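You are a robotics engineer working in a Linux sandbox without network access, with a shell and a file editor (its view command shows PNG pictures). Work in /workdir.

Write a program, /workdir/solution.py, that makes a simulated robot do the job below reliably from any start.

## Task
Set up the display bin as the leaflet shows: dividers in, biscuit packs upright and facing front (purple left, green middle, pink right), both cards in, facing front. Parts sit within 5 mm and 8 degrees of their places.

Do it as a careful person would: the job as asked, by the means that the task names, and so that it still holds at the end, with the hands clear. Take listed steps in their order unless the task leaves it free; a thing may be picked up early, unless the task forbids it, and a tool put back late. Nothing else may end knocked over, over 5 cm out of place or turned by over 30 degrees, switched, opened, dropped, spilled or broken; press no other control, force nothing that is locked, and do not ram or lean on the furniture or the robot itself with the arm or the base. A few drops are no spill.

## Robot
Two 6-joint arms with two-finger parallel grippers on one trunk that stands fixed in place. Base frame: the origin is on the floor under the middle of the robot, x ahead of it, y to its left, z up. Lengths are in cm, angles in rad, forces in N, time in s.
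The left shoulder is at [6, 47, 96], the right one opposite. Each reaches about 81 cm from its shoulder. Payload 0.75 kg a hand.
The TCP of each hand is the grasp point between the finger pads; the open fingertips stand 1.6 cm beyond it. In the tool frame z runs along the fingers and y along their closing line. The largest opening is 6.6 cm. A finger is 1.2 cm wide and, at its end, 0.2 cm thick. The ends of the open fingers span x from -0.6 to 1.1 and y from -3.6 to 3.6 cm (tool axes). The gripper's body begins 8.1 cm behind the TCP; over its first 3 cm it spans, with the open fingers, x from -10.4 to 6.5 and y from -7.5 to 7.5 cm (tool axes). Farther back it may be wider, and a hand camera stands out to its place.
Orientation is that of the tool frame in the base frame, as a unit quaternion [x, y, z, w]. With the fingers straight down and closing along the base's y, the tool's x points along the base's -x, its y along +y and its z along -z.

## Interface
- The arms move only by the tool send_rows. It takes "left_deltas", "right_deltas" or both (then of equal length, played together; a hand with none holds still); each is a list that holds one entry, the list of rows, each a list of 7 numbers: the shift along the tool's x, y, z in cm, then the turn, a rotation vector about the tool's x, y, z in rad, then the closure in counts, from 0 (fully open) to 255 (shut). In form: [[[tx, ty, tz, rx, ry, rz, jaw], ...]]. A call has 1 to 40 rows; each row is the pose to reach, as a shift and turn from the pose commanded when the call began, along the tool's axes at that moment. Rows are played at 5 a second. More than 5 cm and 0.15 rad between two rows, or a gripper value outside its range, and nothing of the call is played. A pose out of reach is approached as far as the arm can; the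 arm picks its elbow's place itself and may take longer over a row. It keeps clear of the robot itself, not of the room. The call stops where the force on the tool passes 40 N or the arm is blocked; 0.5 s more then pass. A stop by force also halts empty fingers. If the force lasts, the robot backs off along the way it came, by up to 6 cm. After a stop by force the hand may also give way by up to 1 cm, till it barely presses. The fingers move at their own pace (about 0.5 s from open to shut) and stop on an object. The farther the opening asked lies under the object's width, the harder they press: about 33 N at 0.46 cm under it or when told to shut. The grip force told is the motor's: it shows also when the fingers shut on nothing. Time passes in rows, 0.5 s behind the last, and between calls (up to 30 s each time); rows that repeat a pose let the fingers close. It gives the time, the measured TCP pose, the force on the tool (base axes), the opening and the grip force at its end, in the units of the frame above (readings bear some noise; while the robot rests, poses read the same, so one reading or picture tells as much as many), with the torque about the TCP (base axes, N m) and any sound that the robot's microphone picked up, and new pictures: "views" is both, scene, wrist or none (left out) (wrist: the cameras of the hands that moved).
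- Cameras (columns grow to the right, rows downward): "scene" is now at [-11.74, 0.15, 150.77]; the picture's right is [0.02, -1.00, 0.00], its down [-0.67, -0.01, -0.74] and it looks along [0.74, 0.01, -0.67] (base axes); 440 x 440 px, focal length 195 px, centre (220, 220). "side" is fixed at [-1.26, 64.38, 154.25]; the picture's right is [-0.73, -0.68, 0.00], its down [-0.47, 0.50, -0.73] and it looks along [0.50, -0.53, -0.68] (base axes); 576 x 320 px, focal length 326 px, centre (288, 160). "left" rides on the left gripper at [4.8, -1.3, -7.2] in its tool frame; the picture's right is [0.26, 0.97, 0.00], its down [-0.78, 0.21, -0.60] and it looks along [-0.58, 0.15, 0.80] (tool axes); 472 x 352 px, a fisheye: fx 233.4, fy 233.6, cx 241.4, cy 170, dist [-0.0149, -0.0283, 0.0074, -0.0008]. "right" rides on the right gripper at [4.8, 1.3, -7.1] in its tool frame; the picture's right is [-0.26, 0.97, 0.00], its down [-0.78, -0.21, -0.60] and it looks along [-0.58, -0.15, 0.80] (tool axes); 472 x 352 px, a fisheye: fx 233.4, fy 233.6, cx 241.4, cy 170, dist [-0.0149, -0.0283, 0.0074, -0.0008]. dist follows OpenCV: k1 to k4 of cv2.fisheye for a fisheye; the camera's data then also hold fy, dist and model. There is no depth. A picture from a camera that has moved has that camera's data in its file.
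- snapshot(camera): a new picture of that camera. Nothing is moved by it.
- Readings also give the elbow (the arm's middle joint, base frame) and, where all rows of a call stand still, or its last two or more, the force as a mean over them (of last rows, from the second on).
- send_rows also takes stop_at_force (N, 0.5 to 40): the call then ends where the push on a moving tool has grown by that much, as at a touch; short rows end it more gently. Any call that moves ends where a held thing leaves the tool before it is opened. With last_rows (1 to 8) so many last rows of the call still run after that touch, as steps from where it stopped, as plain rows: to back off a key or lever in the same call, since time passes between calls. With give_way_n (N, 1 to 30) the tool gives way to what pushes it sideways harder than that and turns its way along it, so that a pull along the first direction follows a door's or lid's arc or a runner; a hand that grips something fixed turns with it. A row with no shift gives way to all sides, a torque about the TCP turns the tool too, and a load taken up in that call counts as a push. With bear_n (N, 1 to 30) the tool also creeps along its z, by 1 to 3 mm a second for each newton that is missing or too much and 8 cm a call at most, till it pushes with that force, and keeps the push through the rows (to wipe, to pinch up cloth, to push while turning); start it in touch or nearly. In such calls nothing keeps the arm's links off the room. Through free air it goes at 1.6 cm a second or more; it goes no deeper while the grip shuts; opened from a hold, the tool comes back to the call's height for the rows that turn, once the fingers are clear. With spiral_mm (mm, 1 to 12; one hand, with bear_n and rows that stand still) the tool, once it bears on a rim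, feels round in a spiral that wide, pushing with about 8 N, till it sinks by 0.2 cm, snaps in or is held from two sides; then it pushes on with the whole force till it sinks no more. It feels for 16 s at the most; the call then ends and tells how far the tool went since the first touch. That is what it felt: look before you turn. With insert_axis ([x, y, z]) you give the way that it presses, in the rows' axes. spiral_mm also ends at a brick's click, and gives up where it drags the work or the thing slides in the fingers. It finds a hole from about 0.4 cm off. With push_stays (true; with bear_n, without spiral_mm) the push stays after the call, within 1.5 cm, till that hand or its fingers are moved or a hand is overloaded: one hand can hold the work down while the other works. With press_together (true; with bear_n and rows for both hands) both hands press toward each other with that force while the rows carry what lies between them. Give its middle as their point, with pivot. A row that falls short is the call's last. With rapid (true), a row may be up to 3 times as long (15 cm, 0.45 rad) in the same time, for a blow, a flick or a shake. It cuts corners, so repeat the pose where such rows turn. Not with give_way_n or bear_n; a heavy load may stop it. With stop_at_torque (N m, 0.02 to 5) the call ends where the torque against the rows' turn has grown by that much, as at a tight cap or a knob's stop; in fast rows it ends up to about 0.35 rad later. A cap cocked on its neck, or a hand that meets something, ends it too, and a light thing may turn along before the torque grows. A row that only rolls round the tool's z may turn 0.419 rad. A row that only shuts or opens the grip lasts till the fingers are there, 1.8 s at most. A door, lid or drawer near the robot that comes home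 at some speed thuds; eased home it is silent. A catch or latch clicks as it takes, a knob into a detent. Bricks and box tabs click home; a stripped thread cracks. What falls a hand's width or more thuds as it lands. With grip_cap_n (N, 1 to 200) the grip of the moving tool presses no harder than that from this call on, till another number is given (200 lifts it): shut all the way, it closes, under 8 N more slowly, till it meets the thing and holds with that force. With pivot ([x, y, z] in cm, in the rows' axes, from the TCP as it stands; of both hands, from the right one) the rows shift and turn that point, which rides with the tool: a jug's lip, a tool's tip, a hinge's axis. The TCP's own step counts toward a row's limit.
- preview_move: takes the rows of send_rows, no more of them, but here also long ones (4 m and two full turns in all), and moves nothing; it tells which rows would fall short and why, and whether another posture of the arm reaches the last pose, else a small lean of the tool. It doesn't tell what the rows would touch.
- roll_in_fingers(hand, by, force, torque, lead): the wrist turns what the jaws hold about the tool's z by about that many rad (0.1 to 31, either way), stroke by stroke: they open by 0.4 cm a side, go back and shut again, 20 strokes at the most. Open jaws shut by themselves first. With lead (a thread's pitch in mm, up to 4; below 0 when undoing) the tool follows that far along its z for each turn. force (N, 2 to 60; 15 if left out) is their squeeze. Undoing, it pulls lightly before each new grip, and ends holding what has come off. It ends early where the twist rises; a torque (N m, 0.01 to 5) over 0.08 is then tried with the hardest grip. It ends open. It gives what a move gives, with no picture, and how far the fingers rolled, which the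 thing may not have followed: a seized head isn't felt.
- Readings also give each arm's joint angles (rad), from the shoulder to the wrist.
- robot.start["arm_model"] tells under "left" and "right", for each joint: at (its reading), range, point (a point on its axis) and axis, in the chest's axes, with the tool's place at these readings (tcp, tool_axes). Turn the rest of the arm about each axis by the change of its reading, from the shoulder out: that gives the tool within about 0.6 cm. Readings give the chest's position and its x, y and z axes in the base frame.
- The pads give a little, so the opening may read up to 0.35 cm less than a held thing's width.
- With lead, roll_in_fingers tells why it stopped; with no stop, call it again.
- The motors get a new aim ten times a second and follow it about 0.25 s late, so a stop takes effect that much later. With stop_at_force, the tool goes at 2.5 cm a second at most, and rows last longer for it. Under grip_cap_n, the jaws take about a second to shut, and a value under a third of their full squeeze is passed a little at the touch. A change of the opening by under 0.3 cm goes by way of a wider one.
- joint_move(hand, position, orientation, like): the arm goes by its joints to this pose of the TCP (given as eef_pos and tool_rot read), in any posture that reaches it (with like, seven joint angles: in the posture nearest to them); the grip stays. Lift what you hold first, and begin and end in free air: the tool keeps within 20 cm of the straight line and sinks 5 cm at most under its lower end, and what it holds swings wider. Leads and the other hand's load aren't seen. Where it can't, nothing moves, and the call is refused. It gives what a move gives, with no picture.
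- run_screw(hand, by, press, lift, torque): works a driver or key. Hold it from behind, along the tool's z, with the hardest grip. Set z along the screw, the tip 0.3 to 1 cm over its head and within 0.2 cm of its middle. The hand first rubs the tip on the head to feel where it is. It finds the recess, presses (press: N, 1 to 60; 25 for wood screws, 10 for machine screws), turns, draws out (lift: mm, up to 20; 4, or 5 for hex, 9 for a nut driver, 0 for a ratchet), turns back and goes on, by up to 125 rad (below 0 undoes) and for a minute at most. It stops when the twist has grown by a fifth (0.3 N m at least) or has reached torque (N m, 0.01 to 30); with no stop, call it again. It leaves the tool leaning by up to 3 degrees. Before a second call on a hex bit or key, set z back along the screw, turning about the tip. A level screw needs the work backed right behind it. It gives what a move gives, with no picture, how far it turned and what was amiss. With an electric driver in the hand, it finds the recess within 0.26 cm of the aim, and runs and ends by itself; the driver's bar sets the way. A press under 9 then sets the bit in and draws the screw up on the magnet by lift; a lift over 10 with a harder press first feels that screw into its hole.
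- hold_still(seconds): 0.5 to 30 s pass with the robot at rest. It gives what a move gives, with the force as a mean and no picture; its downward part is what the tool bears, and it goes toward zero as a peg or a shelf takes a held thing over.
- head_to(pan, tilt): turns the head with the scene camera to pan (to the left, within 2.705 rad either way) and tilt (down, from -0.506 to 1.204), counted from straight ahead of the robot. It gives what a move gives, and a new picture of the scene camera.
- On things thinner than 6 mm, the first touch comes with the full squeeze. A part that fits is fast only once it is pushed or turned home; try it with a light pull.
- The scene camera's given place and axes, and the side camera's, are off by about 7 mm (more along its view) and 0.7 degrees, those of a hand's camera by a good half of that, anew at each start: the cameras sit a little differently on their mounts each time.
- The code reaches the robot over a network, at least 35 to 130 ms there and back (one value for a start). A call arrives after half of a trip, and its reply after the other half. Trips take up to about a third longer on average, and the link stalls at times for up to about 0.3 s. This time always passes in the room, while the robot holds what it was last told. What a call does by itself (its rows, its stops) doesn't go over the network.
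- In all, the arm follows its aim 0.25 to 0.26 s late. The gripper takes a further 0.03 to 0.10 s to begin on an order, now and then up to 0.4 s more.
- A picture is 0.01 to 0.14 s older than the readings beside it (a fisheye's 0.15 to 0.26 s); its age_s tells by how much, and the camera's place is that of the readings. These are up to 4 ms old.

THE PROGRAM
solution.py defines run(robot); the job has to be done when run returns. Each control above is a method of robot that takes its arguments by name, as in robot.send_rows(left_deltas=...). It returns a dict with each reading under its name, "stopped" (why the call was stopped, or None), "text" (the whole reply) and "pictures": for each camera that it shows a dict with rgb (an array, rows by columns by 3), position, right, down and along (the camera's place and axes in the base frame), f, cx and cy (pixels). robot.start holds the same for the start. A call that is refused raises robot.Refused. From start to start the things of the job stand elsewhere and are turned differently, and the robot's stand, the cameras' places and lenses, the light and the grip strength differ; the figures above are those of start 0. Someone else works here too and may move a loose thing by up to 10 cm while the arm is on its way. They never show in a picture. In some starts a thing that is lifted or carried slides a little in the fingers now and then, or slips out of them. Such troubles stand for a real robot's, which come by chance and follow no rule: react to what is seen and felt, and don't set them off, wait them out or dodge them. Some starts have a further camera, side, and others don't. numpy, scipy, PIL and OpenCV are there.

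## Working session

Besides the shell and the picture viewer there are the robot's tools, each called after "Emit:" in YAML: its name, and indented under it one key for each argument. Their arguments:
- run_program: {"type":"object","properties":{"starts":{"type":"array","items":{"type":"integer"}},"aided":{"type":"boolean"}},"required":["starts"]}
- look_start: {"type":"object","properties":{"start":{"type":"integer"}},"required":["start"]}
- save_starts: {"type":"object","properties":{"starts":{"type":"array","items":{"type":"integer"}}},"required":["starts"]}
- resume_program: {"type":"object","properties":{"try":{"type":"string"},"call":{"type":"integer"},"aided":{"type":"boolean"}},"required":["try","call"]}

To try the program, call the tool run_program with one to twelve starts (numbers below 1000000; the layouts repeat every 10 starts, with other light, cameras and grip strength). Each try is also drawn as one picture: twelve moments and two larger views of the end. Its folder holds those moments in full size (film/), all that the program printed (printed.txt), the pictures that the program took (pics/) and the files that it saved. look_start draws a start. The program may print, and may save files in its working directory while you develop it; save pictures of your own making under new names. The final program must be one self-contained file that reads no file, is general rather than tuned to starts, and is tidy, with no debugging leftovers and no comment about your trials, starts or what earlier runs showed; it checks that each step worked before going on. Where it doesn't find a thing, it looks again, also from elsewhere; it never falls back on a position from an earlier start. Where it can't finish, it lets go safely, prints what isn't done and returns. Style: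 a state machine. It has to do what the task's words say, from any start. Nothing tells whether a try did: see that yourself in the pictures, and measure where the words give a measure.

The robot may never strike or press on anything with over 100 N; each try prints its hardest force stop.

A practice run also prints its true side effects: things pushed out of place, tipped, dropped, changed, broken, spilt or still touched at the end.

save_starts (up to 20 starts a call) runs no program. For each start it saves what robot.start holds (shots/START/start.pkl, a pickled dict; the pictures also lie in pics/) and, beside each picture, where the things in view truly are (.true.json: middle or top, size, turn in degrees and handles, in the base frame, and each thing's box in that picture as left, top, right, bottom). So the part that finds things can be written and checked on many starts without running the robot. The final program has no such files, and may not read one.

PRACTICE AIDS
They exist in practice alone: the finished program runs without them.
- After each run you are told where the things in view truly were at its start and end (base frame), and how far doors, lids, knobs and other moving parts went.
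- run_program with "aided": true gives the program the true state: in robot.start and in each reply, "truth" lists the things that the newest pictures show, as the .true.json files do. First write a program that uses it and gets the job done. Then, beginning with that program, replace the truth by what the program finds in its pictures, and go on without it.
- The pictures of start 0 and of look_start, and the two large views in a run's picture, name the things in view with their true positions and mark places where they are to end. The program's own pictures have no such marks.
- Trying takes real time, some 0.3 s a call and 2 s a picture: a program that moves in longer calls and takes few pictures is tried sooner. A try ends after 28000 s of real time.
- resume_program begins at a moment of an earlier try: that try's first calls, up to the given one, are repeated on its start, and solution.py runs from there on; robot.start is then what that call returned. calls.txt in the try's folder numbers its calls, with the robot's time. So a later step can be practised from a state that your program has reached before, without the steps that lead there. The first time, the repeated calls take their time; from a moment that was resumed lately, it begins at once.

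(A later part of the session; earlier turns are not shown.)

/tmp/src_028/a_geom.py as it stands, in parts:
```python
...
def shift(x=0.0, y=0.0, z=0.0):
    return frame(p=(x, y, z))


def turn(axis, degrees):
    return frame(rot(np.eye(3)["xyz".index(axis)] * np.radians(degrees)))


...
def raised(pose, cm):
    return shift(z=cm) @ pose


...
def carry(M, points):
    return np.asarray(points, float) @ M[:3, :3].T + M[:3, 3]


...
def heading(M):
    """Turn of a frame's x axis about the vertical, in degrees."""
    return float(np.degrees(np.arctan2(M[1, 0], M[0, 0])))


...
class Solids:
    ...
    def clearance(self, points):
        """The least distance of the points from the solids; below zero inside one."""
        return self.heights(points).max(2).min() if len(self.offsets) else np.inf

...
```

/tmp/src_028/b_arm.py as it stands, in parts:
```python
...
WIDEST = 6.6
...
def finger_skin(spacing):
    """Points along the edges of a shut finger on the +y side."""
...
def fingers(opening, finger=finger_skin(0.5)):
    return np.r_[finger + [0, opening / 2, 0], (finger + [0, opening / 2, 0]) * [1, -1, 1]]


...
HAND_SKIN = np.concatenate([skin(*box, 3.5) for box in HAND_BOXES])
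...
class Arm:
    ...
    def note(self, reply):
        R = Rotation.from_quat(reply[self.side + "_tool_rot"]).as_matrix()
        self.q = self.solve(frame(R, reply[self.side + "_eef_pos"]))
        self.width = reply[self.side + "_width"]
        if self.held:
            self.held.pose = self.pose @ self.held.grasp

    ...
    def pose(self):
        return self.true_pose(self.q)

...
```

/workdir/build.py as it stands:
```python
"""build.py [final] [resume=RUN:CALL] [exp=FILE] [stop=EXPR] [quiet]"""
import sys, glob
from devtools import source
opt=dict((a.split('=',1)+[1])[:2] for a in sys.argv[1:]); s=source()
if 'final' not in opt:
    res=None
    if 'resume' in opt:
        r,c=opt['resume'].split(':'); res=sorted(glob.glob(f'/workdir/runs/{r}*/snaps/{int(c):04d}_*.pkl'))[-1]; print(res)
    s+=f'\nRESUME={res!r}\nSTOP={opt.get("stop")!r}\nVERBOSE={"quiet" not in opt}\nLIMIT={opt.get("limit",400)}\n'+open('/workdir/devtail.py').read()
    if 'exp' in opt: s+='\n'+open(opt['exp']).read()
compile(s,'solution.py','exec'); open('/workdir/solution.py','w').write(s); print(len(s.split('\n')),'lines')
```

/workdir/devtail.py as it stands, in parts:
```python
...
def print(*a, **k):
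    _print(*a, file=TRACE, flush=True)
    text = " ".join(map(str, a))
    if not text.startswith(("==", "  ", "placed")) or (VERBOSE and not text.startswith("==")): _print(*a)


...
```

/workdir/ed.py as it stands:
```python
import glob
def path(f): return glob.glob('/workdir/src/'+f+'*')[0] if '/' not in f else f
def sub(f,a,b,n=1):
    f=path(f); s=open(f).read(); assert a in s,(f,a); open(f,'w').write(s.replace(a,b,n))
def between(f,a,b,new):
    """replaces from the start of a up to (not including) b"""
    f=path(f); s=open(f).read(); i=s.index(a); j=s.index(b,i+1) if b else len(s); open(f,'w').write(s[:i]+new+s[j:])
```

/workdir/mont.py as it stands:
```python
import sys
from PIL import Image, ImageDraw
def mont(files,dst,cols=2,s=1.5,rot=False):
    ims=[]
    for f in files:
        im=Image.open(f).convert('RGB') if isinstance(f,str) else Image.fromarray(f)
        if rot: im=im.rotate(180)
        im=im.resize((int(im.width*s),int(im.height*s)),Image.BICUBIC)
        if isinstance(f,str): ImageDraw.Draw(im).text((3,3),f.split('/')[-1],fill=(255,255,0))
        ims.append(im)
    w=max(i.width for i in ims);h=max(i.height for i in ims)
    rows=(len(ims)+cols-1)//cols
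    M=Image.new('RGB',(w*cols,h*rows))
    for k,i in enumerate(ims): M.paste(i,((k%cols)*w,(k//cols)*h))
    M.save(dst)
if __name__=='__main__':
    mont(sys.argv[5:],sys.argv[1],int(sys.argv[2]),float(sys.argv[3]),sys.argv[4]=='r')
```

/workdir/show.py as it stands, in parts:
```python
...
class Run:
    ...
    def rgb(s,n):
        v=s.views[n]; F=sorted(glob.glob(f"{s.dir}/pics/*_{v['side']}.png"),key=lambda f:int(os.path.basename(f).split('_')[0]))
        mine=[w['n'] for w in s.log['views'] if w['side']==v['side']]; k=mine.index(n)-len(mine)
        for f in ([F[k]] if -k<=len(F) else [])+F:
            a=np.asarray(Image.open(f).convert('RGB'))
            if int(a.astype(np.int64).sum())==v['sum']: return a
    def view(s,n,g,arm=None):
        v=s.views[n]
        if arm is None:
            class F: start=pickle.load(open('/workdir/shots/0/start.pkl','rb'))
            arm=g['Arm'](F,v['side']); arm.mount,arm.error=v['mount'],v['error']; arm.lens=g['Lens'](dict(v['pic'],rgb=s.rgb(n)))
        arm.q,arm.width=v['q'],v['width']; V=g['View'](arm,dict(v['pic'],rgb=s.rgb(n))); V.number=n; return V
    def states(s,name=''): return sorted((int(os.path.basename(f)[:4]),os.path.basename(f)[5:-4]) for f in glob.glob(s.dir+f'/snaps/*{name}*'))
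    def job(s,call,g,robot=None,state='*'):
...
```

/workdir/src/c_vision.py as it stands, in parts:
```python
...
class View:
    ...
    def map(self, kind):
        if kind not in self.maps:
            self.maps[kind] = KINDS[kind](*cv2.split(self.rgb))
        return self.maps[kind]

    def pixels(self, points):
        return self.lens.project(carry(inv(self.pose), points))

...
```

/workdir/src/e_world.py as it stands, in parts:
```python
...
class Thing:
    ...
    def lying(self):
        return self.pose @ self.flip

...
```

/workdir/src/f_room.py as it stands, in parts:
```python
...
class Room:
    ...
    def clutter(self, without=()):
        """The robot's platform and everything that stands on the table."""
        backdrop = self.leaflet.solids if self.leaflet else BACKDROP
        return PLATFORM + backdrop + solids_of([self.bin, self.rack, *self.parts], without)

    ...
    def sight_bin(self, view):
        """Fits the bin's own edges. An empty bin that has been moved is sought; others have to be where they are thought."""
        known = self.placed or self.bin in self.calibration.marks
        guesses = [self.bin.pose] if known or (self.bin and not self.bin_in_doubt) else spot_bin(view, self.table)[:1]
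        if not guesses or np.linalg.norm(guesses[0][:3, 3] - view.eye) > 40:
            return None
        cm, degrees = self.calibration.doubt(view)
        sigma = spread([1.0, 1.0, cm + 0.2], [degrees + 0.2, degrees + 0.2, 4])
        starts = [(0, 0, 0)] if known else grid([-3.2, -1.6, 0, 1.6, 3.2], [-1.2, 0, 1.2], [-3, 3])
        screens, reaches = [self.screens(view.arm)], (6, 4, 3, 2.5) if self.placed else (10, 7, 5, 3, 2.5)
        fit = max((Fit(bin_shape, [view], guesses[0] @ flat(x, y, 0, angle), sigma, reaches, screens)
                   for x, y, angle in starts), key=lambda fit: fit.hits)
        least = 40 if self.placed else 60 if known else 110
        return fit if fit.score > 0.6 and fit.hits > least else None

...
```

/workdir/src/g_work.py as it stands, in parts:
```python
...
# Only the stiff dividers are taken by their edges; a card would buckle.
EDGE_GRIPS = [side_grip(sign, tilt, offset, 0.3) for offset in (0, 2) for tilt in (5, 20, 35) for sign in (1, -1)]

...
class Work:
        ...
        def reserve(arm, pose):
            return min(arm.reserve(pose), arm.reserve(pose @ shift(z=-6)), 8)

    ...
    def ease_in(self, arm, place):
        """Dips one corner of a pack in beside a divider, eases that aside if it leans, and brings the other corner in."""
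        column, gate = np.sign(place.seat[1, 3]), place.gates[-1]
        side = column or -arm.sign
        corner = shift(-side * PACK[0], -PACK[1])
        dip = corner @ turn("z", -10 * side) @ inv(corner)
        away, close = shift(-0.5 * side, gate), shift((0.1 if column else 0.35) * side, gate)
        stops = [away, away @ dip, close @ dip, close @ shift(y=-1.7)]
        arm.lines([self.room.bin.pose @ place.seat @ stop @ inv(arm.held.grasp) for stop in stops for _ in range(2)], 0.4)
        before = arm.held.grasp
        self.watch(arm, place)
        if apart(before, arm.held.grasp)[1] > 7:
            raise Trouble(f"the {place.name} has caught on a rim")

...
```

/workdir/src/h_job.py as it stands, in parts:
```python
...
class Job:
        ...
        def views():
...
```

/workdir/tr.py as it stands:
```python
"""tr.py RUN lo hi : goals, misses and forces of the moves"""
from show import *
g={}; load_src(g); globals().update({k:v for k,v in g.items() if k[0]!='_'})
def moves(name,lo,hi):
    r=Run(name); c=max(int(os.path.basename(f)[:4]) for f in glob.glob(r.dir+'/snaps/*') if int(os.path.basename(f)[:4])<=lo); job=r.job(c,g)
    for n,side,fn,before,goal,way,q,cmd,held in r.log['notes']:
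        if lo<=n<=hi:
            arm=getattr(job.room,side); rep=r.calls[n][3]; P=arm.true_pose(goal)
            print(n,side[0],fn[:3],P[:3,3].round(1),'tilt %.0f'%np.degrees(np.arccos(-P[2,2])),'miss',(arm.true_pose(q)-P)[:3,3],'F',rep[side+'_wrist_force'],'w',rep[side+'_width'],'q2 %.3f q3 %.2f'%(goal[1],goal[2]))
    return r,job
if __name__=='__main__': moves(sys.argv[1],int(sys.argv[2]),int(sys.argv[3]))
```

View /workdir/runs/031_start17/film.png

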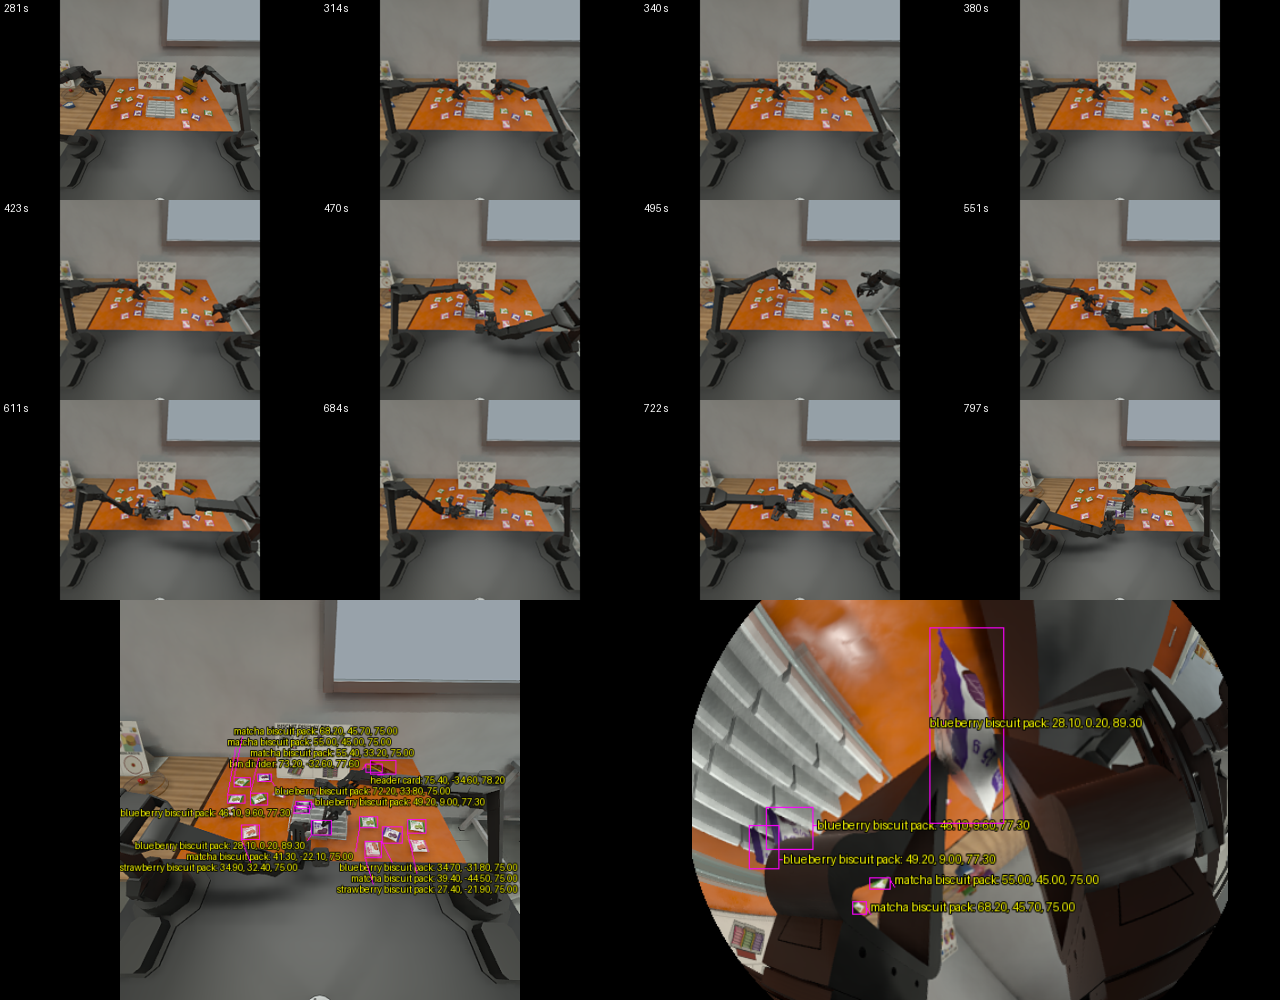

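```bash
cd /workdir; grep -n "insert\|take_pack\|find_bin" runs/031_start17/trace.txt | tr '\n' ';' | cut -c1-900; sed -n '/^class Place/,/^TABLE_LOW/p' src/d_shapes.py; sed -n 1,28p src/d_shapes.py; python - <<'E'
from show import *
r=Run('031_start17'); print([(n,v['side'][0]) for n,v in r.views.items()])
E
```

```text
130:== 251 take_pack t=439;136:== 268 insert t=471;138:purple pack 5, insert: the bin is not where it was;141:== 283 find_bin t=495;143:== 292 insert t=512;151:== 320 take_pack t=547;163:== 358 insert t=623;167:purple pack 4, insert: the right hand cannot reach along its way;176:== 398 insert t=708;182:== 417 take_pack t=750;183:purple pack 3, take_pack: a pack is not where it was;188:== 425 take_pack t=764;
class Place:
    """A place in the bin: what goes there, its pose in the bin's frame, and the gates on the way down.

    A gate is a height over the seat at which the part is lined up before it enters something narrow.
    """

    def __init__(self, kind, name, x, y, foot, rims, degrees=0):
        self.kind, self.name, self.gates = kind, name, [rim + 0.6 - foot for rim in rims]
        self.approach, self.ledge = max(self.gates[0] + 1.5, 9 - foot), RIDGE if kind in FLAVOURS else rims[-1]
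        self.seat = flat(x, y, foot + BOXES[kind][1][1], degrees) @ UPRIGHT

    def admits(self, grip):
        """Whether a hand that holds the part with this grip stays clear of the bin."""
        tips, body = carry(self.seat @ grip, fingers(2 * BOXES[self.kind][1][2])), carry(self.seat @ grip, HAND_SKIN)
        beside = (np.abs(tips[:, 1] - self.seat[1, 3]) > SLOT - 0.2) & (self.kind in FLAVOURS)
        return abs(grip[2, 1]) > 0.9 and body[:, 2].min() > WALL - 0.4 and (tips[:, 2] > np.where(beside, WALL, self.ledge - 0.3)).all()


# In the leaflet's order; each column is filled from the back.
PLACES = [Place("divider", "left divider", 0, SLOT, SEAT, (WALL, RIDGE), -90),
          Place("divider", "right divider", 0, -SLOT, SEAT, (WALL, RIDGE), -90),
          *(Place(flavour, f"{flavour} pack {row + 1}", (row - 2) * PITCH, (1 - column) * 2 * SLOT, SEAT, (WALL,))
            for column, flavour in enumerate(FLAVOURS) for row in range(4, -1, -1)),
          Place("ticket", "price ticket", -9.85, 0, 0.6, (3.4,)),
          Place("header", "header card", 10.18, 0, 5.0, (7.3,))]


# ---------------------------------------------------------------- finding things on the table

TABLE_LOW, TABLE_HIGH = np.array([14.0, -66.0]), np.array([92.0, 66.0])
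# ---------------------------------------------------------------- shapes

FLAVOURS = {"purple": (0.43, 0.27, 0.68), "green": (0.33, 0.62, 0.27), "pink": (0.93, 0.43, 0.63)}
# Half sizes of a pack, and of the biscuits inside its thin rim.
PACK, CORE = np.array([3.8, 2.9, 1.05]), np.array([2.6, 1.9, 1.0])
# Half sizes of the flat parts, and the kind of edge that they make.
PLATES = {"ticket": ([4.25, 2.5, 0.15], "white"), "divider": ([8.9, 3.1, 0.15], "yellow"),
          "header": ([8.0, 3.75, 0.15], "red")}
CARDS, BEVEL = ("ticket", "header"), np.array([0.07, 0.06, 0.03])
# The print: discs as middle and radius, and patches as left, right, bottom and top.
BISCUITS = ((-0.25, -1.28, 0.97), (1.38, -0.88, 1.11))
BARCODE, BAR, SEAM = (-1.95, -0.82, 0.3, 1.68), (1.75, 2.05, 0.25, 1.55), (-2.4, 2.82, -0.12, 0.12)
PRICE, BAND = (0.74, 3.83, -2.03, 0.32), (-3.97, 3.97, 1.44, 2.27)
# How white the patches are on the face (1) and the back (-1) of a part; later ones cover earlier ones.
PATCHES = {("pack", 1): [(-2.82, 2.82, -2.75, 2.75, 1), (-2.45, 0.13, 1.55, 2.27, 0.25), (-2.35, 1.35, 0.45, 1.27, 0.7)],
           ("pack", -1): [(-2.82, 2.82, -2.75, 2.75, 1), (-2.2, 2.2, -2.0, -0.4, 0.85), (-0.35, 2.05, 0.2, 1.7, 0.85),
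                          (*BARCODE, 0.45), (*BAR, 0.4), (*SEAM, 0.5)],
           ("ticket", 1): [(-4.25, 4.25, -2.5, 2.5, 1), (-3.7, 0.6, -2.0, 1.2, 0.7), (*PRICE, 0.1), (*BAND, 0.55)],
           ("header", 1): [(-5.3, 5.3, 0.4, 2.9, 0.4), (-4.5, 4.5, -0.9, 0.0, 0.6)]}
# The ways in which a part fits its own outline.
WAYS_ROUND = [np.eye(4), turn("z", 180), turn("x", 180), turn("y", 180)]
# The bin and the rack have x toward their back, y to the left and z up from the table.
UPRIGHT = frame(np.array([[0, 0, -1], [-1, 0, 0], [0, 1, 0]]))
RACK = np.array([6.15, 6.4, 2.0])
STOCK = ("ticket", "divider", "divider", "header")
PITCH, RIB, EAVE, RIDGE, RIB_END, SLOT, WALL = 3.2, 0.43, 2.655, 3.48, 12.71, 4.265, 6.7
FLOOR, SEAT = np.array([9.42, 13.18, 0.2]), 0.4

[(184, 'l'), (188, 'r'), (191, 'r'), (198, 'r'), (201, 'r'), (205, 'r'), (215, 'r'), (254, 'r'), (261, 'r'), (268, 'r'), (279, 'r'), (286, 'r'), (289, 'r'), (292, 'r'), (303, 'r'), (311, 'r'), (314, 'r'), (319, 'r'), (323, 'l'), (332, 'l'), (339, 'l'), (343, 'l'), (353, 'r'), (370, 'l'), (373, 'l'), (383, 'l'), (393, 'r'), (408, 'l'), (411, 'l'), (416, 'l'), (420, 'l'), (425, 'l'), (428, 'l'), (438, 'l'), (445, 'l')]
```

```bash
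cd /workdir; python show.py 031_start17 a 3 1.6 311 314 319 373 383 416 crop=90,40,380,260; python tr.py 031_start17 373 386 | cut -c1-170
```

```text
[311, 314, 319, 373, 383, 416]
376 l fol [ 35.3  43.8 101.4] tilt 7 miss [ 0.13  0.08 -0.16] F [3.7, -1.2, 1.2] w 6.55 q2 -0.250 q3 2.00
378 r fol [45.1  7.5 93. ] tilt 32 miss [-0.06 -0.03 -0.19] F [-1.4, -1.9, -3.0] w 2.05 q2 1.019 q3 0.45
379 r fol [28.7  7.6 92. ] tilt 40 miss [-0.04  0.   -0.15] F [5.2, 7.9, -0.7] w 2.05 q2 0.811 q3 0.94
380 r fol [28.7 -1.4 92. ] tilt 40 miss [-0.08 -0.03 -0.04] F [4.8, 3.8, -1.7] w 2.05 q2 0.542 q3 1.42
381 l fol [ 20.2   3.8 103.7] tilt 29 miss [ 0.23  0.01 -0.04] F [-0.1, 3.9, -1.3] w 6.55 q2 0.123 q3 1.58
385 l fol [27.6  9.4 90.3] tilt 90 miss [0.13 0.23 0.19] F [-0.5, -0.4, 1.9] w 3.77 q2 0.516 q3 2.36
386 l fol [27.6  3.4 90.3] tilt 90 miss [ 0.16 -0.04  0.12] F [-1.7, 2.8, 2.3] w 3.77 q2 0.566 q3 2.20
```

View /workdir/v/a.png

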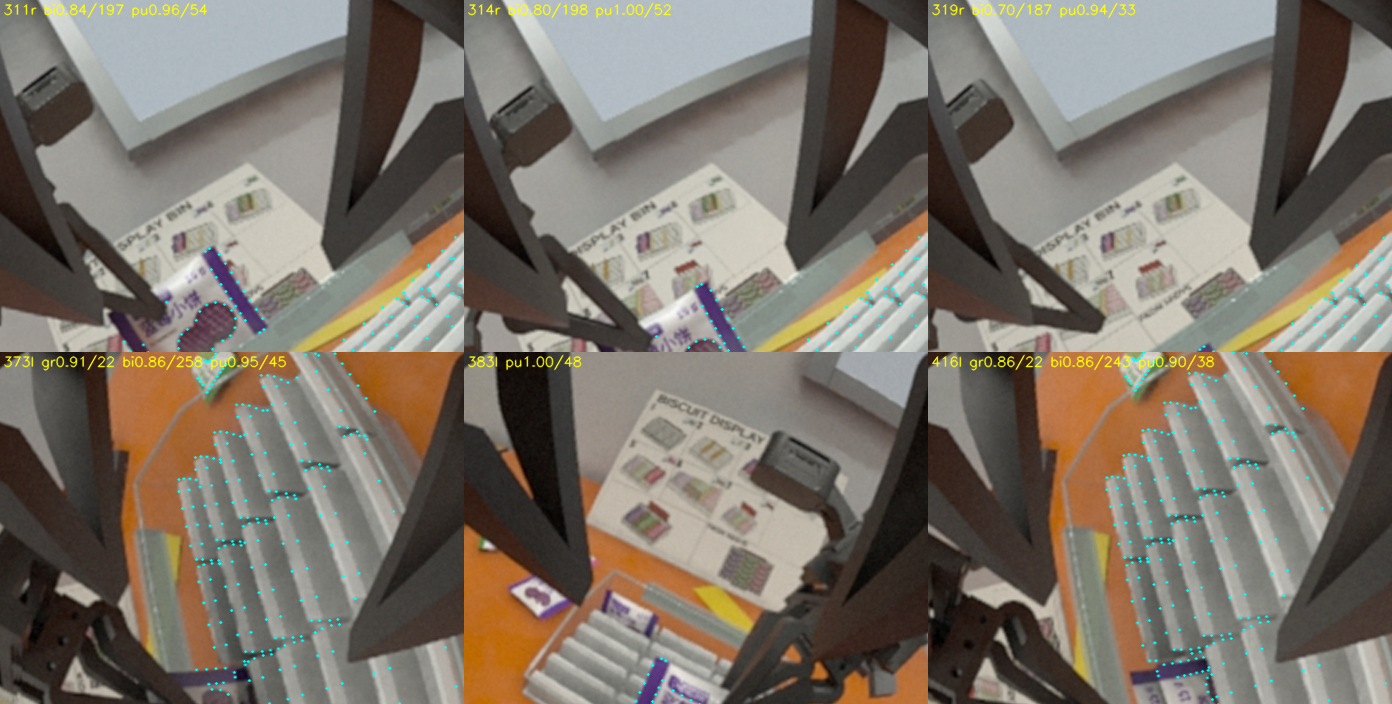

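```bash
cd /workdir; python show.py 031_start17 a 4 2.2 311 314 370 373 crop=130,190,290,352; python tr.py 031_start17 303 319 | cut -c1-170;  python tr.py 031_start17 360 375 | cut -c1-170
```

```text
[311, 314, 370, 373]
304 l fol [48.6 10.4 87. ] tilt 33 miss [-0.09  0.02 -0.48] F [2.9, -2.6, 0.4] w 2.05 q2 0.663 q3 1.34
305 l set [48.6 10.4 87. ] tilt 33 miss [-0.06  0.08 -0.34] F [1.2, 0.1, -2.1] w 2.05 q2 0.663 q3 1.34
306 l set [48.6 10.4 87. ] tilt 33 miss [ 0.02  0.   -0.15] F [2.8, -1.3, -1.7] w 2.05 q2 0.663 q3 1.34
307 l set [48.6 10.4 87. ] tilt 33 miss [ 0.02  0.05 -0.15] F [2.0, -1.4, -2.9] w 2.05 q2 0.663 q3 1.34
308 l set [48.6 10.4 87. ] tilt 33 miss [ 0.04 -0.02  0.08] F [4.4, -3.3, -2.3] w 2.05 q2 0.663 q3 1.34
309 l set [48.6 10.4 87. ] tilt 33 miss [ 0.09 -0.01  0.06] F [-0.7, -0.5, -0.8] w 2.05 q2 0.663 q3 1.34
312 l fol [48.6 10.3 85.2] tilt 33 miss [ 0.09 -0.   -0.3 ] F [6.3, -3.1, -2.7] w 2.05 q2 0.690 q3 1.35
315 l fol [48.6 10.6 80.5] tilt 37 miss [-0.   -0.07 -0.17] F [1.1, -0.6, 3.2] w 2.05 q2 0.770 q3 1.41
316 l gri [48.6 10.6 80.5] tilt 37 miss [-0.05 -0.1  -0.15] F [-4.0, 2.0, 6.7] w 2.55 q2 0.770 q3 1.41
317 l fol [48.6 10.5 86.3] tilt 37 miss [ 0.14 -0.03 -0.22] F [0.4, -1.1, -3.3] w 2.65 q2 0.669 q3 1.38
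360 r fol [45.3  7.8 86.6] tilt 33 miss [ 0.02 -0.15 -0.11] F [0.9, 1.6, 1.7] w 2.05 q2 1.042 q3 0.62
362 l fol [33.3  6.5 87.4] tilt 63 miss [ 0.04 -0.24 -0.04] F [-0.4, 2.3, 1.0] w 6.55 q2 0.670 q3 1.60
363 r fol [45.3  7.8 86.6] tilt 33 miss [-0.11 -0.17 -0.53] F [-0.2, 0.0, 0.4] w 2.05 q2 1.042 q3 0.62
364 r set [45.3  7.8 86.6] tilt 33 miss [-0.07 -0.04 -0.1 ] F [-6.3, -7.3, -1.0] w 2.05 q2 1.042 q3 0.62
365 r set [45.3  7.8 86.6] tilt 33 miss [-0.    0.06  0.22] F [-6.7, -8.6, -0.1] w 2.05 q2 1.042 q3 0.62
366 r set [45.3  7.8 86.6] tilt 33 miss [-0.08 -0.02 -0.11] F [6.9, 7.4, -0.8] w 2.05 q2 1.042 q3 0.62
367 r set [45.3  7.8 86.6] tilt 33 miss [ 0.06  0.07 -0.02] F [-2.2, -1.8, -2.1] w 2.05 q2 1.042 q3 0.62
368 r set [45.3  7.8 86.6] tilt 33 miss [ 0.01 -0.05 -0.04] F [-1.1, -0.2, -1.9] w 2.05 q2 1.042 q3 0.62
371 r fol [45.3  7.9 85. ] tilt 32 miss [ 0.13 -0.02 -0.01] F [-7.7, -7.3, 0.1] w 2.05 q2 1.067 q3 0.63
```

View /workdir/v/a.png

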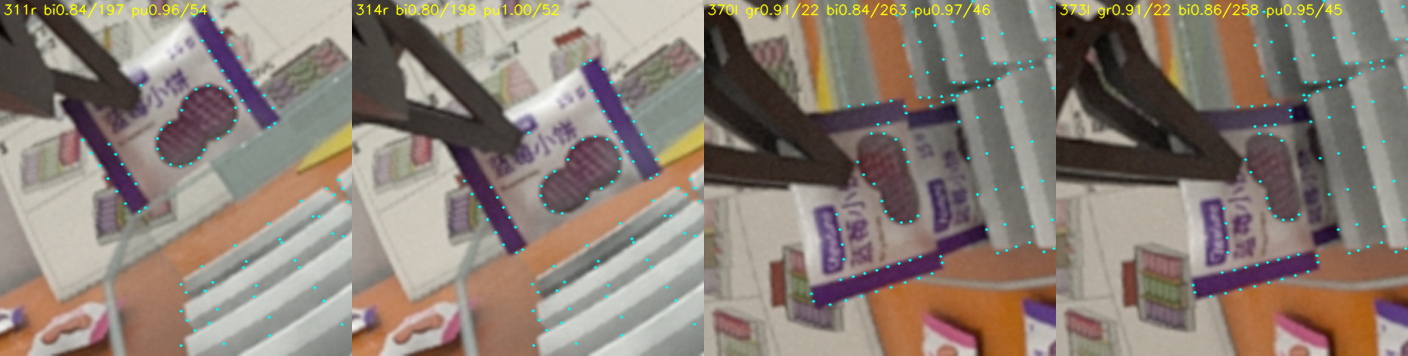

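```bash
cd /workdir; cat > t38.py <<'E'
"""t38.py RUN side crop calls.. : overlay the other hand's modelled fingers"""
from tr import *
from mont import mont
r=Run(sys.argv[1]); crop=[int(x) for x in sys.argv[2].split(',')]; ims=[]; sc=3.0
for n in map(int,sys.argv[3:]):
    c=max(k for k,_ in r.states() if k<=n); job=r.job(c,g); v=r.view(n,g); v.pose=r.views[n]['pose']
    arm=getattr(job.room,'left' if v.arm.side=='right' else 'right'); arm.held=None; arm.note(r.calls[n-1][3])
    P=arm.pose; uv=v.pixels(carry(P,fingers(arm.width,finger_skin(0.3))))
    print(n,P[:3,3].round(2),P[:3,2].round(3),P[:3,0].round(3),arm.q.round(3))
    im=cv2.resize((255*(r.rgb(n)/255.)**.6).astype(np.uint8),None,fx=sc,fy=sc,interpolation=cv2.INTER_CUBIC)
    for a in uv: cv2.circle(im,tuple(((a+.5)*sc*16-8).astype(int)),16,(255,255,0),-1,cv2.LINE_AA,4)
    im=im[::-1,::-1]; ims.append(np.ascontiguousarray(im[int(crop[1]*sc):int(crop[3]*sc),int(crop[0]*sc):int(crop[2]*sc)]))
mont(ims,'/workdir/v/a.png',2,1)
E
python t38.py 031_start17 100,170,290,300 311 314 370 373
```

```text
311 [48.72 10.39 87.03] [-0.03 -0.54 -0.84] [ 0.05  0.84 -0.54] [-0.57  0.66  1.33 -0.54  0.89  1.37]
314 [48.7  10.34 84.94] [-0.04 -0.54 -0.84] [ 0.05  0.84 -0.54] [-0.58  0.7   1.34 -0.56  0.86  1.39]
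370 [45.35  7.77 86.58] [ 0.04  0.54 -0.84] [-0.07 -0.84 -0.54] [ 0.84  1.04  0.62  0.39  1.04 -0.72]
373 [45.48  7.86 84.96] [ 0.04  0.54 -0.84] [-0.07 -0.84 -0.54] [ 0.84  1.07  0.61  0.39  1.03 -0.73]
```

View /workdir/v/a.png

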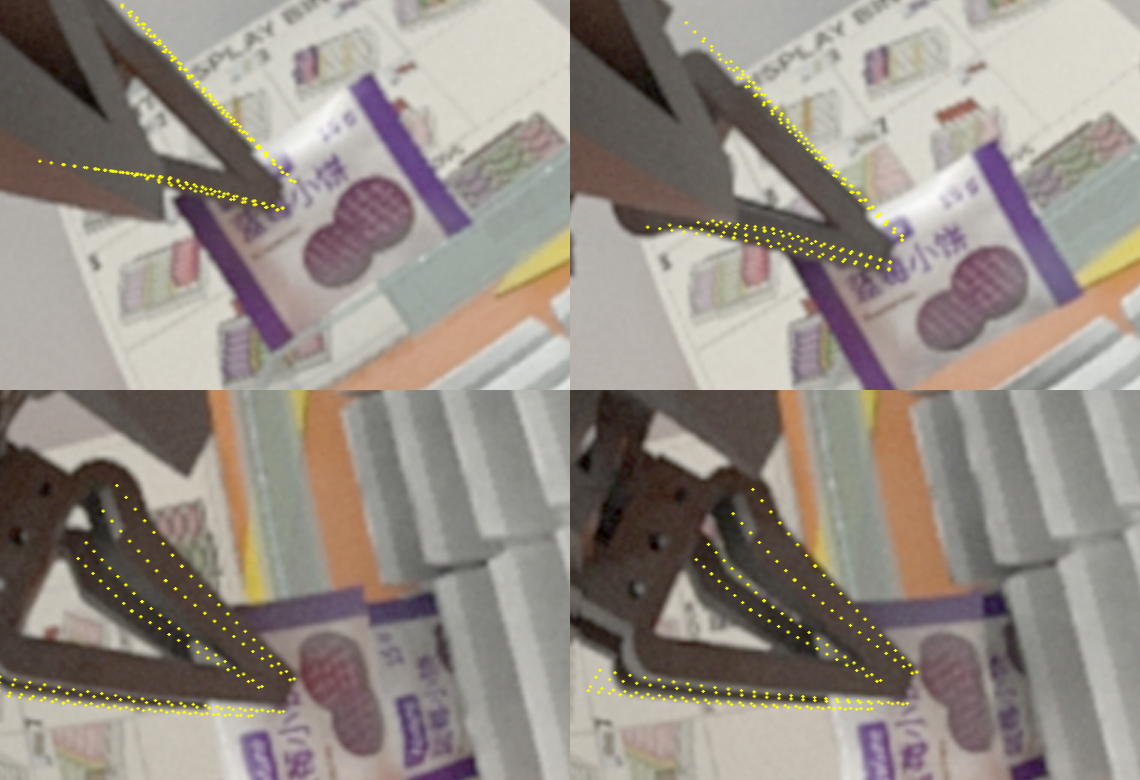

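```bash
cd /workdir; python - <<'E'
from tr import *
r=Run('031_start17')
best={}
for f in r.log['fits']:
    if f['kind']=='bin' and f['n']<300 and (f['n'] not in best or f['hits']>best[f['n']]['hits']): best[f['n']]=f
for n,f in best.items(): print(n,'%.2f/%d'%(f['score'],f['count']),f['pose'][:3,3].round(2),round(heading(f['pose']),1))
E
python tr.py 031_start17 191 216 | cut -c1-170; sed -n '/^BOXES/,/^class Place/p' src/d_shapes.py
```

```text
184 0.08/163 [42.96 -0.17 74.14] -2.3
188 0.18/71 [42.58 -0.13 74.1 ] -1.6
191 0.13/103 [42.73 -0.13 74.14] -2.7
198 0.23/61 [42.57  0.24 74.16] -0.4
201 0.07/95 [42.67 -0.22 74.13] -1.3
205 0.46/173 [41.98  0.29 74.15] -4.8
279 0.56/194 [41.86  0.81 73.86] -3.4
286 0.21/239 [42.14  0.15 74.08] -0.6
289 0.77/219 [41.51  1.09 74.11] -4.3
292 0.90/235 [41.63  1.17 74.04] -4.4
192 r fol [ 56.7 -15.1  80.8] tilt 12 miss [-0.05  0.03 -0.13] F [-0.6, -0.2, 1.3] w 0.0 q2 0.923 q3 0.96
193 r fol [ 56.7 -15.1  77.8] tilt 12 miss [ 0.01  0.05 -0.02] F [1.6, 0.9, 1.3] w 0.0 q2 0.970 q3 0.97
194 r fol [ 56.7 -15.1  75.8] tilt 12 miss [-0.03 -0.01  0.16] F [-5.3, -2.8, 5.5] w 0.0 q2 1.005 q3 0.97
195 r fol [ 57.6 -14.3  80.8] tilt 12 miss [ 0.08 -0.11 -0.12] F [-0.1, 0.3, -2.6] w 0.0 q2 0.981 q3 0.84
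196 r fol [ 57.2 -12.8  90.4] tilt 25 miss [-0.15  0.11 -0.07] F [7.7, 4.6, -0.3] w 6.6 q2 0.726 q3 1.05
199 r fol [53.  -3.8 89.5] tilt 32 miss [ 0.04 -0.04  0.13] F [-1.9, -1.0, 0.6] w 6.6 q2 0.928 q3 0.74
203 r fol [ 59.2 -21.4  82.2] tilt 20 miss [-0.04 -0.01  0.01] F [-7.2, -1.6, 0.2] w 6.6 q2 1.063 q3 0.66
206 r fol [ 59.2 -21.4  78.6] tilt 20 miss [-0.03 -0.01  0.07] F [2.0, -0.1, 1.4] w 6.6 q2 1.112 q3 0.68
207 r fol [ 59.2 -21.4  76.2] tilt 20 miss [-0.02 -0.04  0.07] F [-0.9, -0.1, 1.7] w 6.6 q2 1.153 q3 0.68
208 r gri [ 59.2 -21.4  76.2] tilt 20 miss [-0.03 -0.03 -0.09] F [-6.4, -1.9, 2.5] w 5.75 q2 1.153 q3 0.68
209 r fol [ 59.2 -21.4  82.2] tilt 20 miss [-0.08 -0.   -0.22] F [1.1, -0.4, -4.1] w 5.75 q2 1.064 q3 0.66
210 r fol [ 29.  -43.6  81.1] tilt 20 miss [-0.02  0.12 -0.05] F [3.0, -0.4, -2.7] w 5.75 q2 0.071 q3 2.53
211 r fol [ 29.  -43.6  76.3] tilt 20 miss [-0.08  0.02 -0.02] F [0.1, 1.2, 1.7] w 5.75 q2 0.273 q3 2.54
212 r gri [ 29.  -43.6  76.3] tilt 20 miss [-0.08  0.02 -0.04] F [0.0, 0.3, 0.9] w 6.55 q2 0.273 q3 2.54
213 r fol [ 29.  -43.6  82.1] tilt 20 miss [-0.   -0.13 -0.01] F [-0.9, -0.1, -2.9] w 6.55 q2 0.032 q3 2.53
BOXES = {"bin": ([-10.6, -13.3, 0], [10.8, 13.3, 7.5]), "rack": (-RACK * [1, 1, 0], RACK),
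         **{kind: (-PACK, PACK) for kind in FLAVOURS},
         **{kind: (np.negative(half), half) for kind, (half, _) in PLATES.items()}}
SOLIDS = {**{kind: Solids.box(*box) for kind, box in BOXES.items()},
          "bin": Solids.box(*BOXES["bin"], [([-0.33, 0, 1], [0, 0, 7.0])]),
          "leaflet": Solids.box([-0.7, -LEAFLET - 1, 0], [25, LEAFLET + 1, 32], [(np.cross(LEAFLET_UP, [0, 1, 0]), [-0.7, 0, 0])])}


class Place:
```

```bash
cd /workdir; python - <<'E'
from tr import *
for name in ['027_start%d'%i for i in range(20,32)]+['026_start%d'%i for i in (10,11,12,13,14,15,16,18,19,67)]:
    r=Run(name); best={}
    first=min([n for n,s in r.states() if s in('take_plate',)] or [0])
    for f in r.log['fits']:
        if f['kind']=='bin' and f['n']>first and (f['n'] not in best or f['hits']>best[f['n']]['hits']): best[f['n']]=f
    S=[(round(f['score'],2),f['count'],n) for n,f in best.items() if f['count']>100]
    print(name,len(S),sorted(S)[:5])
E
```

```text
027_start20 40 [(0.66, 154, 507), (0.69, 163, 502), (0.7, 139, 542), (0.71, 149, 537), (0.71, 165, 244)]
027_start21 41 [(0.62, 173, 480), (0.63, 175, 477), (0.66, 144, 558), (0.66, 156, 553), (0.66, 161, 485)]
027_start22 85 [(0.49, 211, 1045), (0.64, 110, 1787), (0.66, 102, 2107), (0.66, 103, 2171), (0.67, 101, 1615)]
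027_start23 44 [(0.62, 176, 478), (0.63, 165, 483), (0.63, 176, 475), (0.67, 101, 665), (0.67, 103, 559)]
027_start24 43 [(0.67, 158, 510), (0.68, 154, 547), (0.68, 168, 505), (0.68, 169, 502), (0.7, 166, 539)]
027_start25 43 [(0.46, 102, 159), (0.67, 119, 532), (0.69, 121, 529), (0.7, 108, 537), (0.7, 146, 572)]
027_start26 39 [(0.48, 225, 181), (0.63, 117, 545), (0.63, 127, 540), (0.66, 127, 537), (0.66, 158, 620)]
027_start27 41 [(0.65, 113, 470), (0.65, 127, 465), (0.66, 111, 151), (0.67, 123, 630), (0.67, 127, 462)]
027_start28 46 [(0.53, 114, 567), (0.54, 115, 570), (0.6, 106, 575), (0.64, 154, 293), (0.65, 147, 303)]
027_start29 37 [(0.57, 147, 259), (0.64, 170, 253), (0.66, 166, 246), (0.69, 146, 552), (0.69, 167, 547)]
027_start30 40 [(0.61, 139, 348), (0.63, 139, 351), (0.66, 128, 356), (0.67, 170, 494), (0.68, 169, 497)]
027_start31 47 [(0.63, 133, 513), (0.64, 116, 518), (0.67, 175, 238), (0.69, 172, 245), (0.69, 219, 292)]
026_start10 53 [(0.53, 110, 1129), (0.54, 110, 1141), (0.55, 108, 1135), (0.55, 111, 1111), (0.56, 110, 1121)]
026_start11 49 [(0.64, 154, 201), (0.67, 120, 254), (0.67, 138, 539), (0.67, 154, 591), (0.68, 147, 585)]
026_start12 59 [(0.54, 127, 266), (0.65, 132, 319), (0.65, 154, 633), (0.67, 126, 321), (0.67, 150, 681)]
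026_start13 42 [(0.64, 105, 617), (0.64, 145, 568), (0.65, 136, 190), (0.66, 152, 533), (0.67, 136, 693)]
026_start14 54 [(0.61, 120, 281), (0.61, 132, 421), (0.62, 139, 409), (0.63, 130, 415), (0.64, 152, 619)]
026_start15 61 [(0.51, 122, 168), (0.62, 126, 229), (0.63, 119, 835), (0.65, 163, 1138), (0.66, 118, 957)]
026_start16 42 [(0.54, 211, 185), (0.61, 145, 318), (0.68, 143, 280), (0.7, 160, 310), (0.71, 131, 672)]
026_start18 44 [(0.64, 155, 554), (0.65, 142, 270), (0.65, 157, 560), (0.65, 169, 592), (0.66, 137, 598)]
026_start19 43 [(0.58, 134, 287), (0.64, 156, 282), (0.64, 159, 277), (0.67, 125, 243), (0.67, 134, 581)]
026_start67 77 [(0.6, 106, 1472), (0.6, 107, 1498), (0.61, 103, 269), (0.61, 105, 1513), (0.62, 103, 1446)]
```

```bash
cd /workdir; python - <<'E'
from ed import *
sub('g','turn("z", -10 * side)','turn("z", -13 * side)')
sub('g',"away, close = shift(-0.5 * side, gate), shift((0.1 if column else 0.35) * side, gate)","away, close = shift(-0.5 * side, gate + 0.4), shift((0.1 if column else 0.35) * side, gate + 0.4)")
sub('g',"close @ shift(y=-1.7)]","close @ shift(y=-2.1)]")
sub('g',"for offset in (0, 2) for tilt in (5, 20, 35) for sign in (1, -1)]","for offset in (0, 2, 4.5, 7) for tilt in (5, 20, 35, 45) for sign in (1, -1)]")
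sub('f',"""        least = 40 if self.placed else 60 if known else 110
""","""        if known and fit.count > 90 and fit.score < 0.3:
            self.bin_in_doubt = True
        least = 40 if self.placed else 60 if known else 110
""")
E
python build.py resume=026_start17:179 limit=200
```

```text
/workdir/runs/026_start17/snaps/0179_recover.pkl
2776 lines
```

Emit:
resume_program:
  try: "026_start17"
  call: 179

```text
start 17: the program ran to its end; ended at 689 s after 202 calls; force stops 0; side effects: none; picture: runs/032_start17/film.png
truly, at the start (base frame, cm): bin divider middle [75.6, -31.4, 77.6], turned -121.0 degrees; bin divider middle [78.2, -33.0, 77.6], turned -121.0 degrees; price ticket middle [72.9, -29.8, 77.0], turned -121.0 degrees; header card middle [80.8, -34.6, 78.2], turned -121.0 degrees; blueberry biscuit pack middle [57.6, -46.6, 75.0], turned -60.0 degrees; blueberry biscuit pack middle [38.3, 21.2, 75.0], turned -90.0 degrees; blueberry biscuit pack middle [72.2, 33.8, 75.0], turned -78.0 degrees; blueberry biscuit pack middle [34.7, -31.8, 75.0], turned -119.0 degrees; blueberry biscuit pack middle [48.3, 21.2, 75.0], turned -106.0 degrees; matcha biscuit pack middle [56.9, -33.7, 75.0], turned 81.0 degrees; matcha biscuit pack middle [55.4, 33.2, 75.0], turned -56.0 degrees; matcha biscuit pack middle [39.4, -44.5, 75.0], turned -102.0 degrees; matcha biscuit pack middle [55.0, 45.0, 75.0], turned -91.0 degrees; matcha biscuit pack middle [68.2, 45.7, 75.0], turned -115.0 degrees; strawberry biscuit pack middle [34.9, 32.4, 75.0], turned -73.0 degrees; strawberry biscuit pack middle [32.0, -15.1, 75.0], turned -87.0 degrees
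truly, at the end (base frame, cm): bin divider middle [62.5, -6.5, 74.1], turned -140.0 degrees; bin divider middle [73.2, -32.6, 77.6], turned -132.0 degrees; price ticket middle [68.8, -28.7, 77.0], turned -132.0 degrees; header card middle [75.4, -34.6, 78.2], turned -132.0 degrees; blueberry biscuit pack middle [49.4, 9.0, 77.3], turned -96.0 degrees; blueberry biscuit pack middle [46.2, 9.3, 77.3], turned -95.0 degrees; blueberry biscuit pack middle [72.2, 33.8, 75.0], turned -78.0 degrees; blueberry biscuit pack middle [34.7, -31.8, 75.0], turned -119.0 degrees; blueberry biscuit pack middle [42.9, 26.2, 75.0], turned -108.0 degrees; matcha biscuit pack middle [41.3, -22.1, 75.0], turned -91.0 degrees; matcha biscuit pack middle [55.4, 33.2, 75.0], turned -56.0 degrees; matcha biscuit pack middle [39.4, -44.5, 75.0], turned -102.0 degrees; matcha biscuit pack middle [55.0, 45.0, 75.0], turned -91.0 degrees; matcha biscuit pack middle [68.2, 45.7, 75.0], turned -115.0 degrees; strawberry biscuit pack middle [34.9, 32.4, 75.0], turned -73.0 degrees; strawberry biscuit pack middle [27.4, -21.9, 75.0], turned 0.0 degrees
s where it cannot be got at
  spare -1.00 right 76
left divider, push_part: a divider part lies where it cannot be got at
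  spare -1.00 right 76
left divider, push_part: a divider part lies where it cannot be got at
  spare -1.00 right 76
right divider, push_part: a divider part lies where it cannot be got at
  spare -1.00 right 76
right divider, push_part: a divider part lies where it cannot be got at
  spare -1.00 right 76
right divider, push_part: a divider part lies where it cannot be got at
  spare -1.00 right 76
right divider, push_part: a divider part lies where it cannot be got at
  spare -1.00 right 76
right divider, push_part: a divider part lies where it cannot be got at
  spare -1.00 right 76
right divider, push_part: a divider part lies where it cannot be got at
  spare -1.00 right 76
right divider, push_part: a divider part lies where it cannot be got at
  spare -1.00 right 76
right divider, push_part: a divider part lies where it cannot be got at
  spare -1.00 right 76
right divider, push_part: a divider part lies where it cannot be got at
  grasp 1.00/34 [-1.2 -0.2  0.1  0.4  1.  -0.5] 5.77
  grasp 1.00/43 [ 0.7 -0.4 -2.   0.1 -2.1  0.5] 2.08
  grasp 0.96/52 [-0.5 -0.  -0.2  0.  -0.  -0.7] 2.05
  off [-1.55 -0.63 -0.71 -1.55 -1.5  -0.  ]
  grasp 1.00/50 [ 0.1  0.2 -0.2  0.  -0.  -0.3] 2.05
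placed purple pack 5 0.91/32 [ 0.4 -0.2 -1.3 -0.6 -0.3  0. ]
  grasp 1.00/30 [ 0.8  0.   0.2  0.3 -0.3 -0. ] 5.75
  grasp 1.00/39 [ 0.6 -0.1 -0.6 -0.1  0.7  0. ] 2.05
  grasp 0.98/54 [-0.4  0.1 -0.2  0.   0.   0.1] 2.05
purple pack 4, insert: the purple pack 4 has slid too far in the fingers
  grasp 1.00/47 [-0.  -0.9 -0.1  0.   0.   2. ] 2.05
  grasp 1.00/48 [ 0.8  3.2 -0.2  0.  -0.   0.3] 2.05
  grasp 0.97/47 [ 1.1  1.3 -0.3  0.  -0.  -0.3] 2.05
  off [1.37 1.65 0.83 1.37 1.21 1.31]
  grasp 0.97/44 [ 0.2 -0.1 -0.2  0.  -0.  -0.4] 2.05
placed purple pack 4 0.92/40 [ 0.8 -0.8 -0.9 -0.1 -0.4  0.5]
purple pack 3, take_pack: a pack is not where it was
  table 74.18 offsets [array([ 1.8,  0. ,  0.3, -4.6,  3.7,  2.1]), array([ 0.6, -0.3,  0.2, -0.5, -0.5, -2.4])]
   bin [41.64  1.23] -4.7
   rack [ 71.74 -31.32] -41.6
   13 packs: pu 71.3 34.3 -77 c2; gr 67.1 46.1 -114 c2; pi 59.0 22.5 -108 c2; pi 33.9 32.4 -73 c2; gr 54.5 33.4 -56 c2; pi 45.2 46.1 -67 c2; pu 34.5 -31.7 -118 c2; gr 53.9 45.1 -91 c2; gr 39.2 -44.4 -101 c2; pi 27.1 -21.9 0 c2; gr 41.0 -22.0 -90 c2; pi 29.2 -42.1 89 c2; pu 42.0 26.3 -107 c1
calls 381 pictures 26 robot time 688.8 real 301 cpu 78
```

```bash
cd /workdir; head -24 runs/032_start17/trace.txt | cut -c1-150; cat > t39.py <<'E'
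from tr import *
r=Run(sys.argv[1]); job=r.job(int(sys.argv[2]),g); room=job.room; plate=room.strays[0]; print(plate.kind,plate.pose[:3,3],heading(plate.pose),plate.pose[2,:3],room.bin.pose[:3,3])
cl=room.clutter([plate])+room.top
for arm in room.arms:
  for i,gr in enumerate(EDGE_GRIPS):
    P=plate.lying@gr
    if arm.reserve(P)>-3: print(arm.side,i,'reach %.1f %.1f hand %.1f fingers %.1f'%(arm.reserve(P),arm.reserve(raised(P,7)),cl.clearance(carry(P,HAND_SKIN))-.5,2*cl.clearance(carry(P,fingers(WIDEST)))+.4))
E
python t39.py 032_start17 $(ls runs/032_start17/snaps | grep take_stray | tail -1 | cut -c1-4 | sed 's/^0*//')
```

```text
== 179 recover t=0
== 181 choose t=288
== 181 search t=288
  stray 0.92/187 [62.55 -6.91 74.35] 45 [0. 0. 1.] [0.03 0.03 0.04 0.01 0.01 0.  ]
== 191 choose t=304
== 191 find_bin t=304
== 197 choose t=317
== 197 take_stray t=317
  spare -0.95 right 76
== 197 push_part t=317
push from [62.6  -6.92] 45 expect [61.69 -5.96] 42
  stray 0.91/188 [61.96 -6.16 74.26] 41 [ 0.01 -0.01  1.  ] [0.04 0.03 0.05 0.01 0.01 0.  ]
== 207 choose t=340
== 207 take_stray t=340
  spare -1.01 right 76
== 207 push_part t=340
== 207 shift_pack t=340
== 215 put_down t=362
== 222 choose t=377
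== 222 take_stray t=377
  spare -1.00 right 76
== 222 push_part t=377
left divider, push_part: a divider part lies where it cannot be got at
== 222 recover t=377
divider [61.89 -6.14 74.32] 40.614058028676375 [ 0. -0.  1.] [41.54  1.26 74.21]
right 4 reach 1.5 2.5 hand -0.8 fingers -0.1
right 6 reach -1.8 1.6 hand -2.3 fingers -0.1
right 12 reach 4.1 4.5 hand -2.2 fingers -0.1
right 18 reach 2.1 1.8 hand -1.1 fingers -0.1
right 20 reach 2.6 6.5 hand -2.7 fingers -1.5
right 26 reach 4.5 4.3 hand -1.1 fingers -3.3
right 28 reach 0.2 4.2 hand -2.7 fingers -5.0
```

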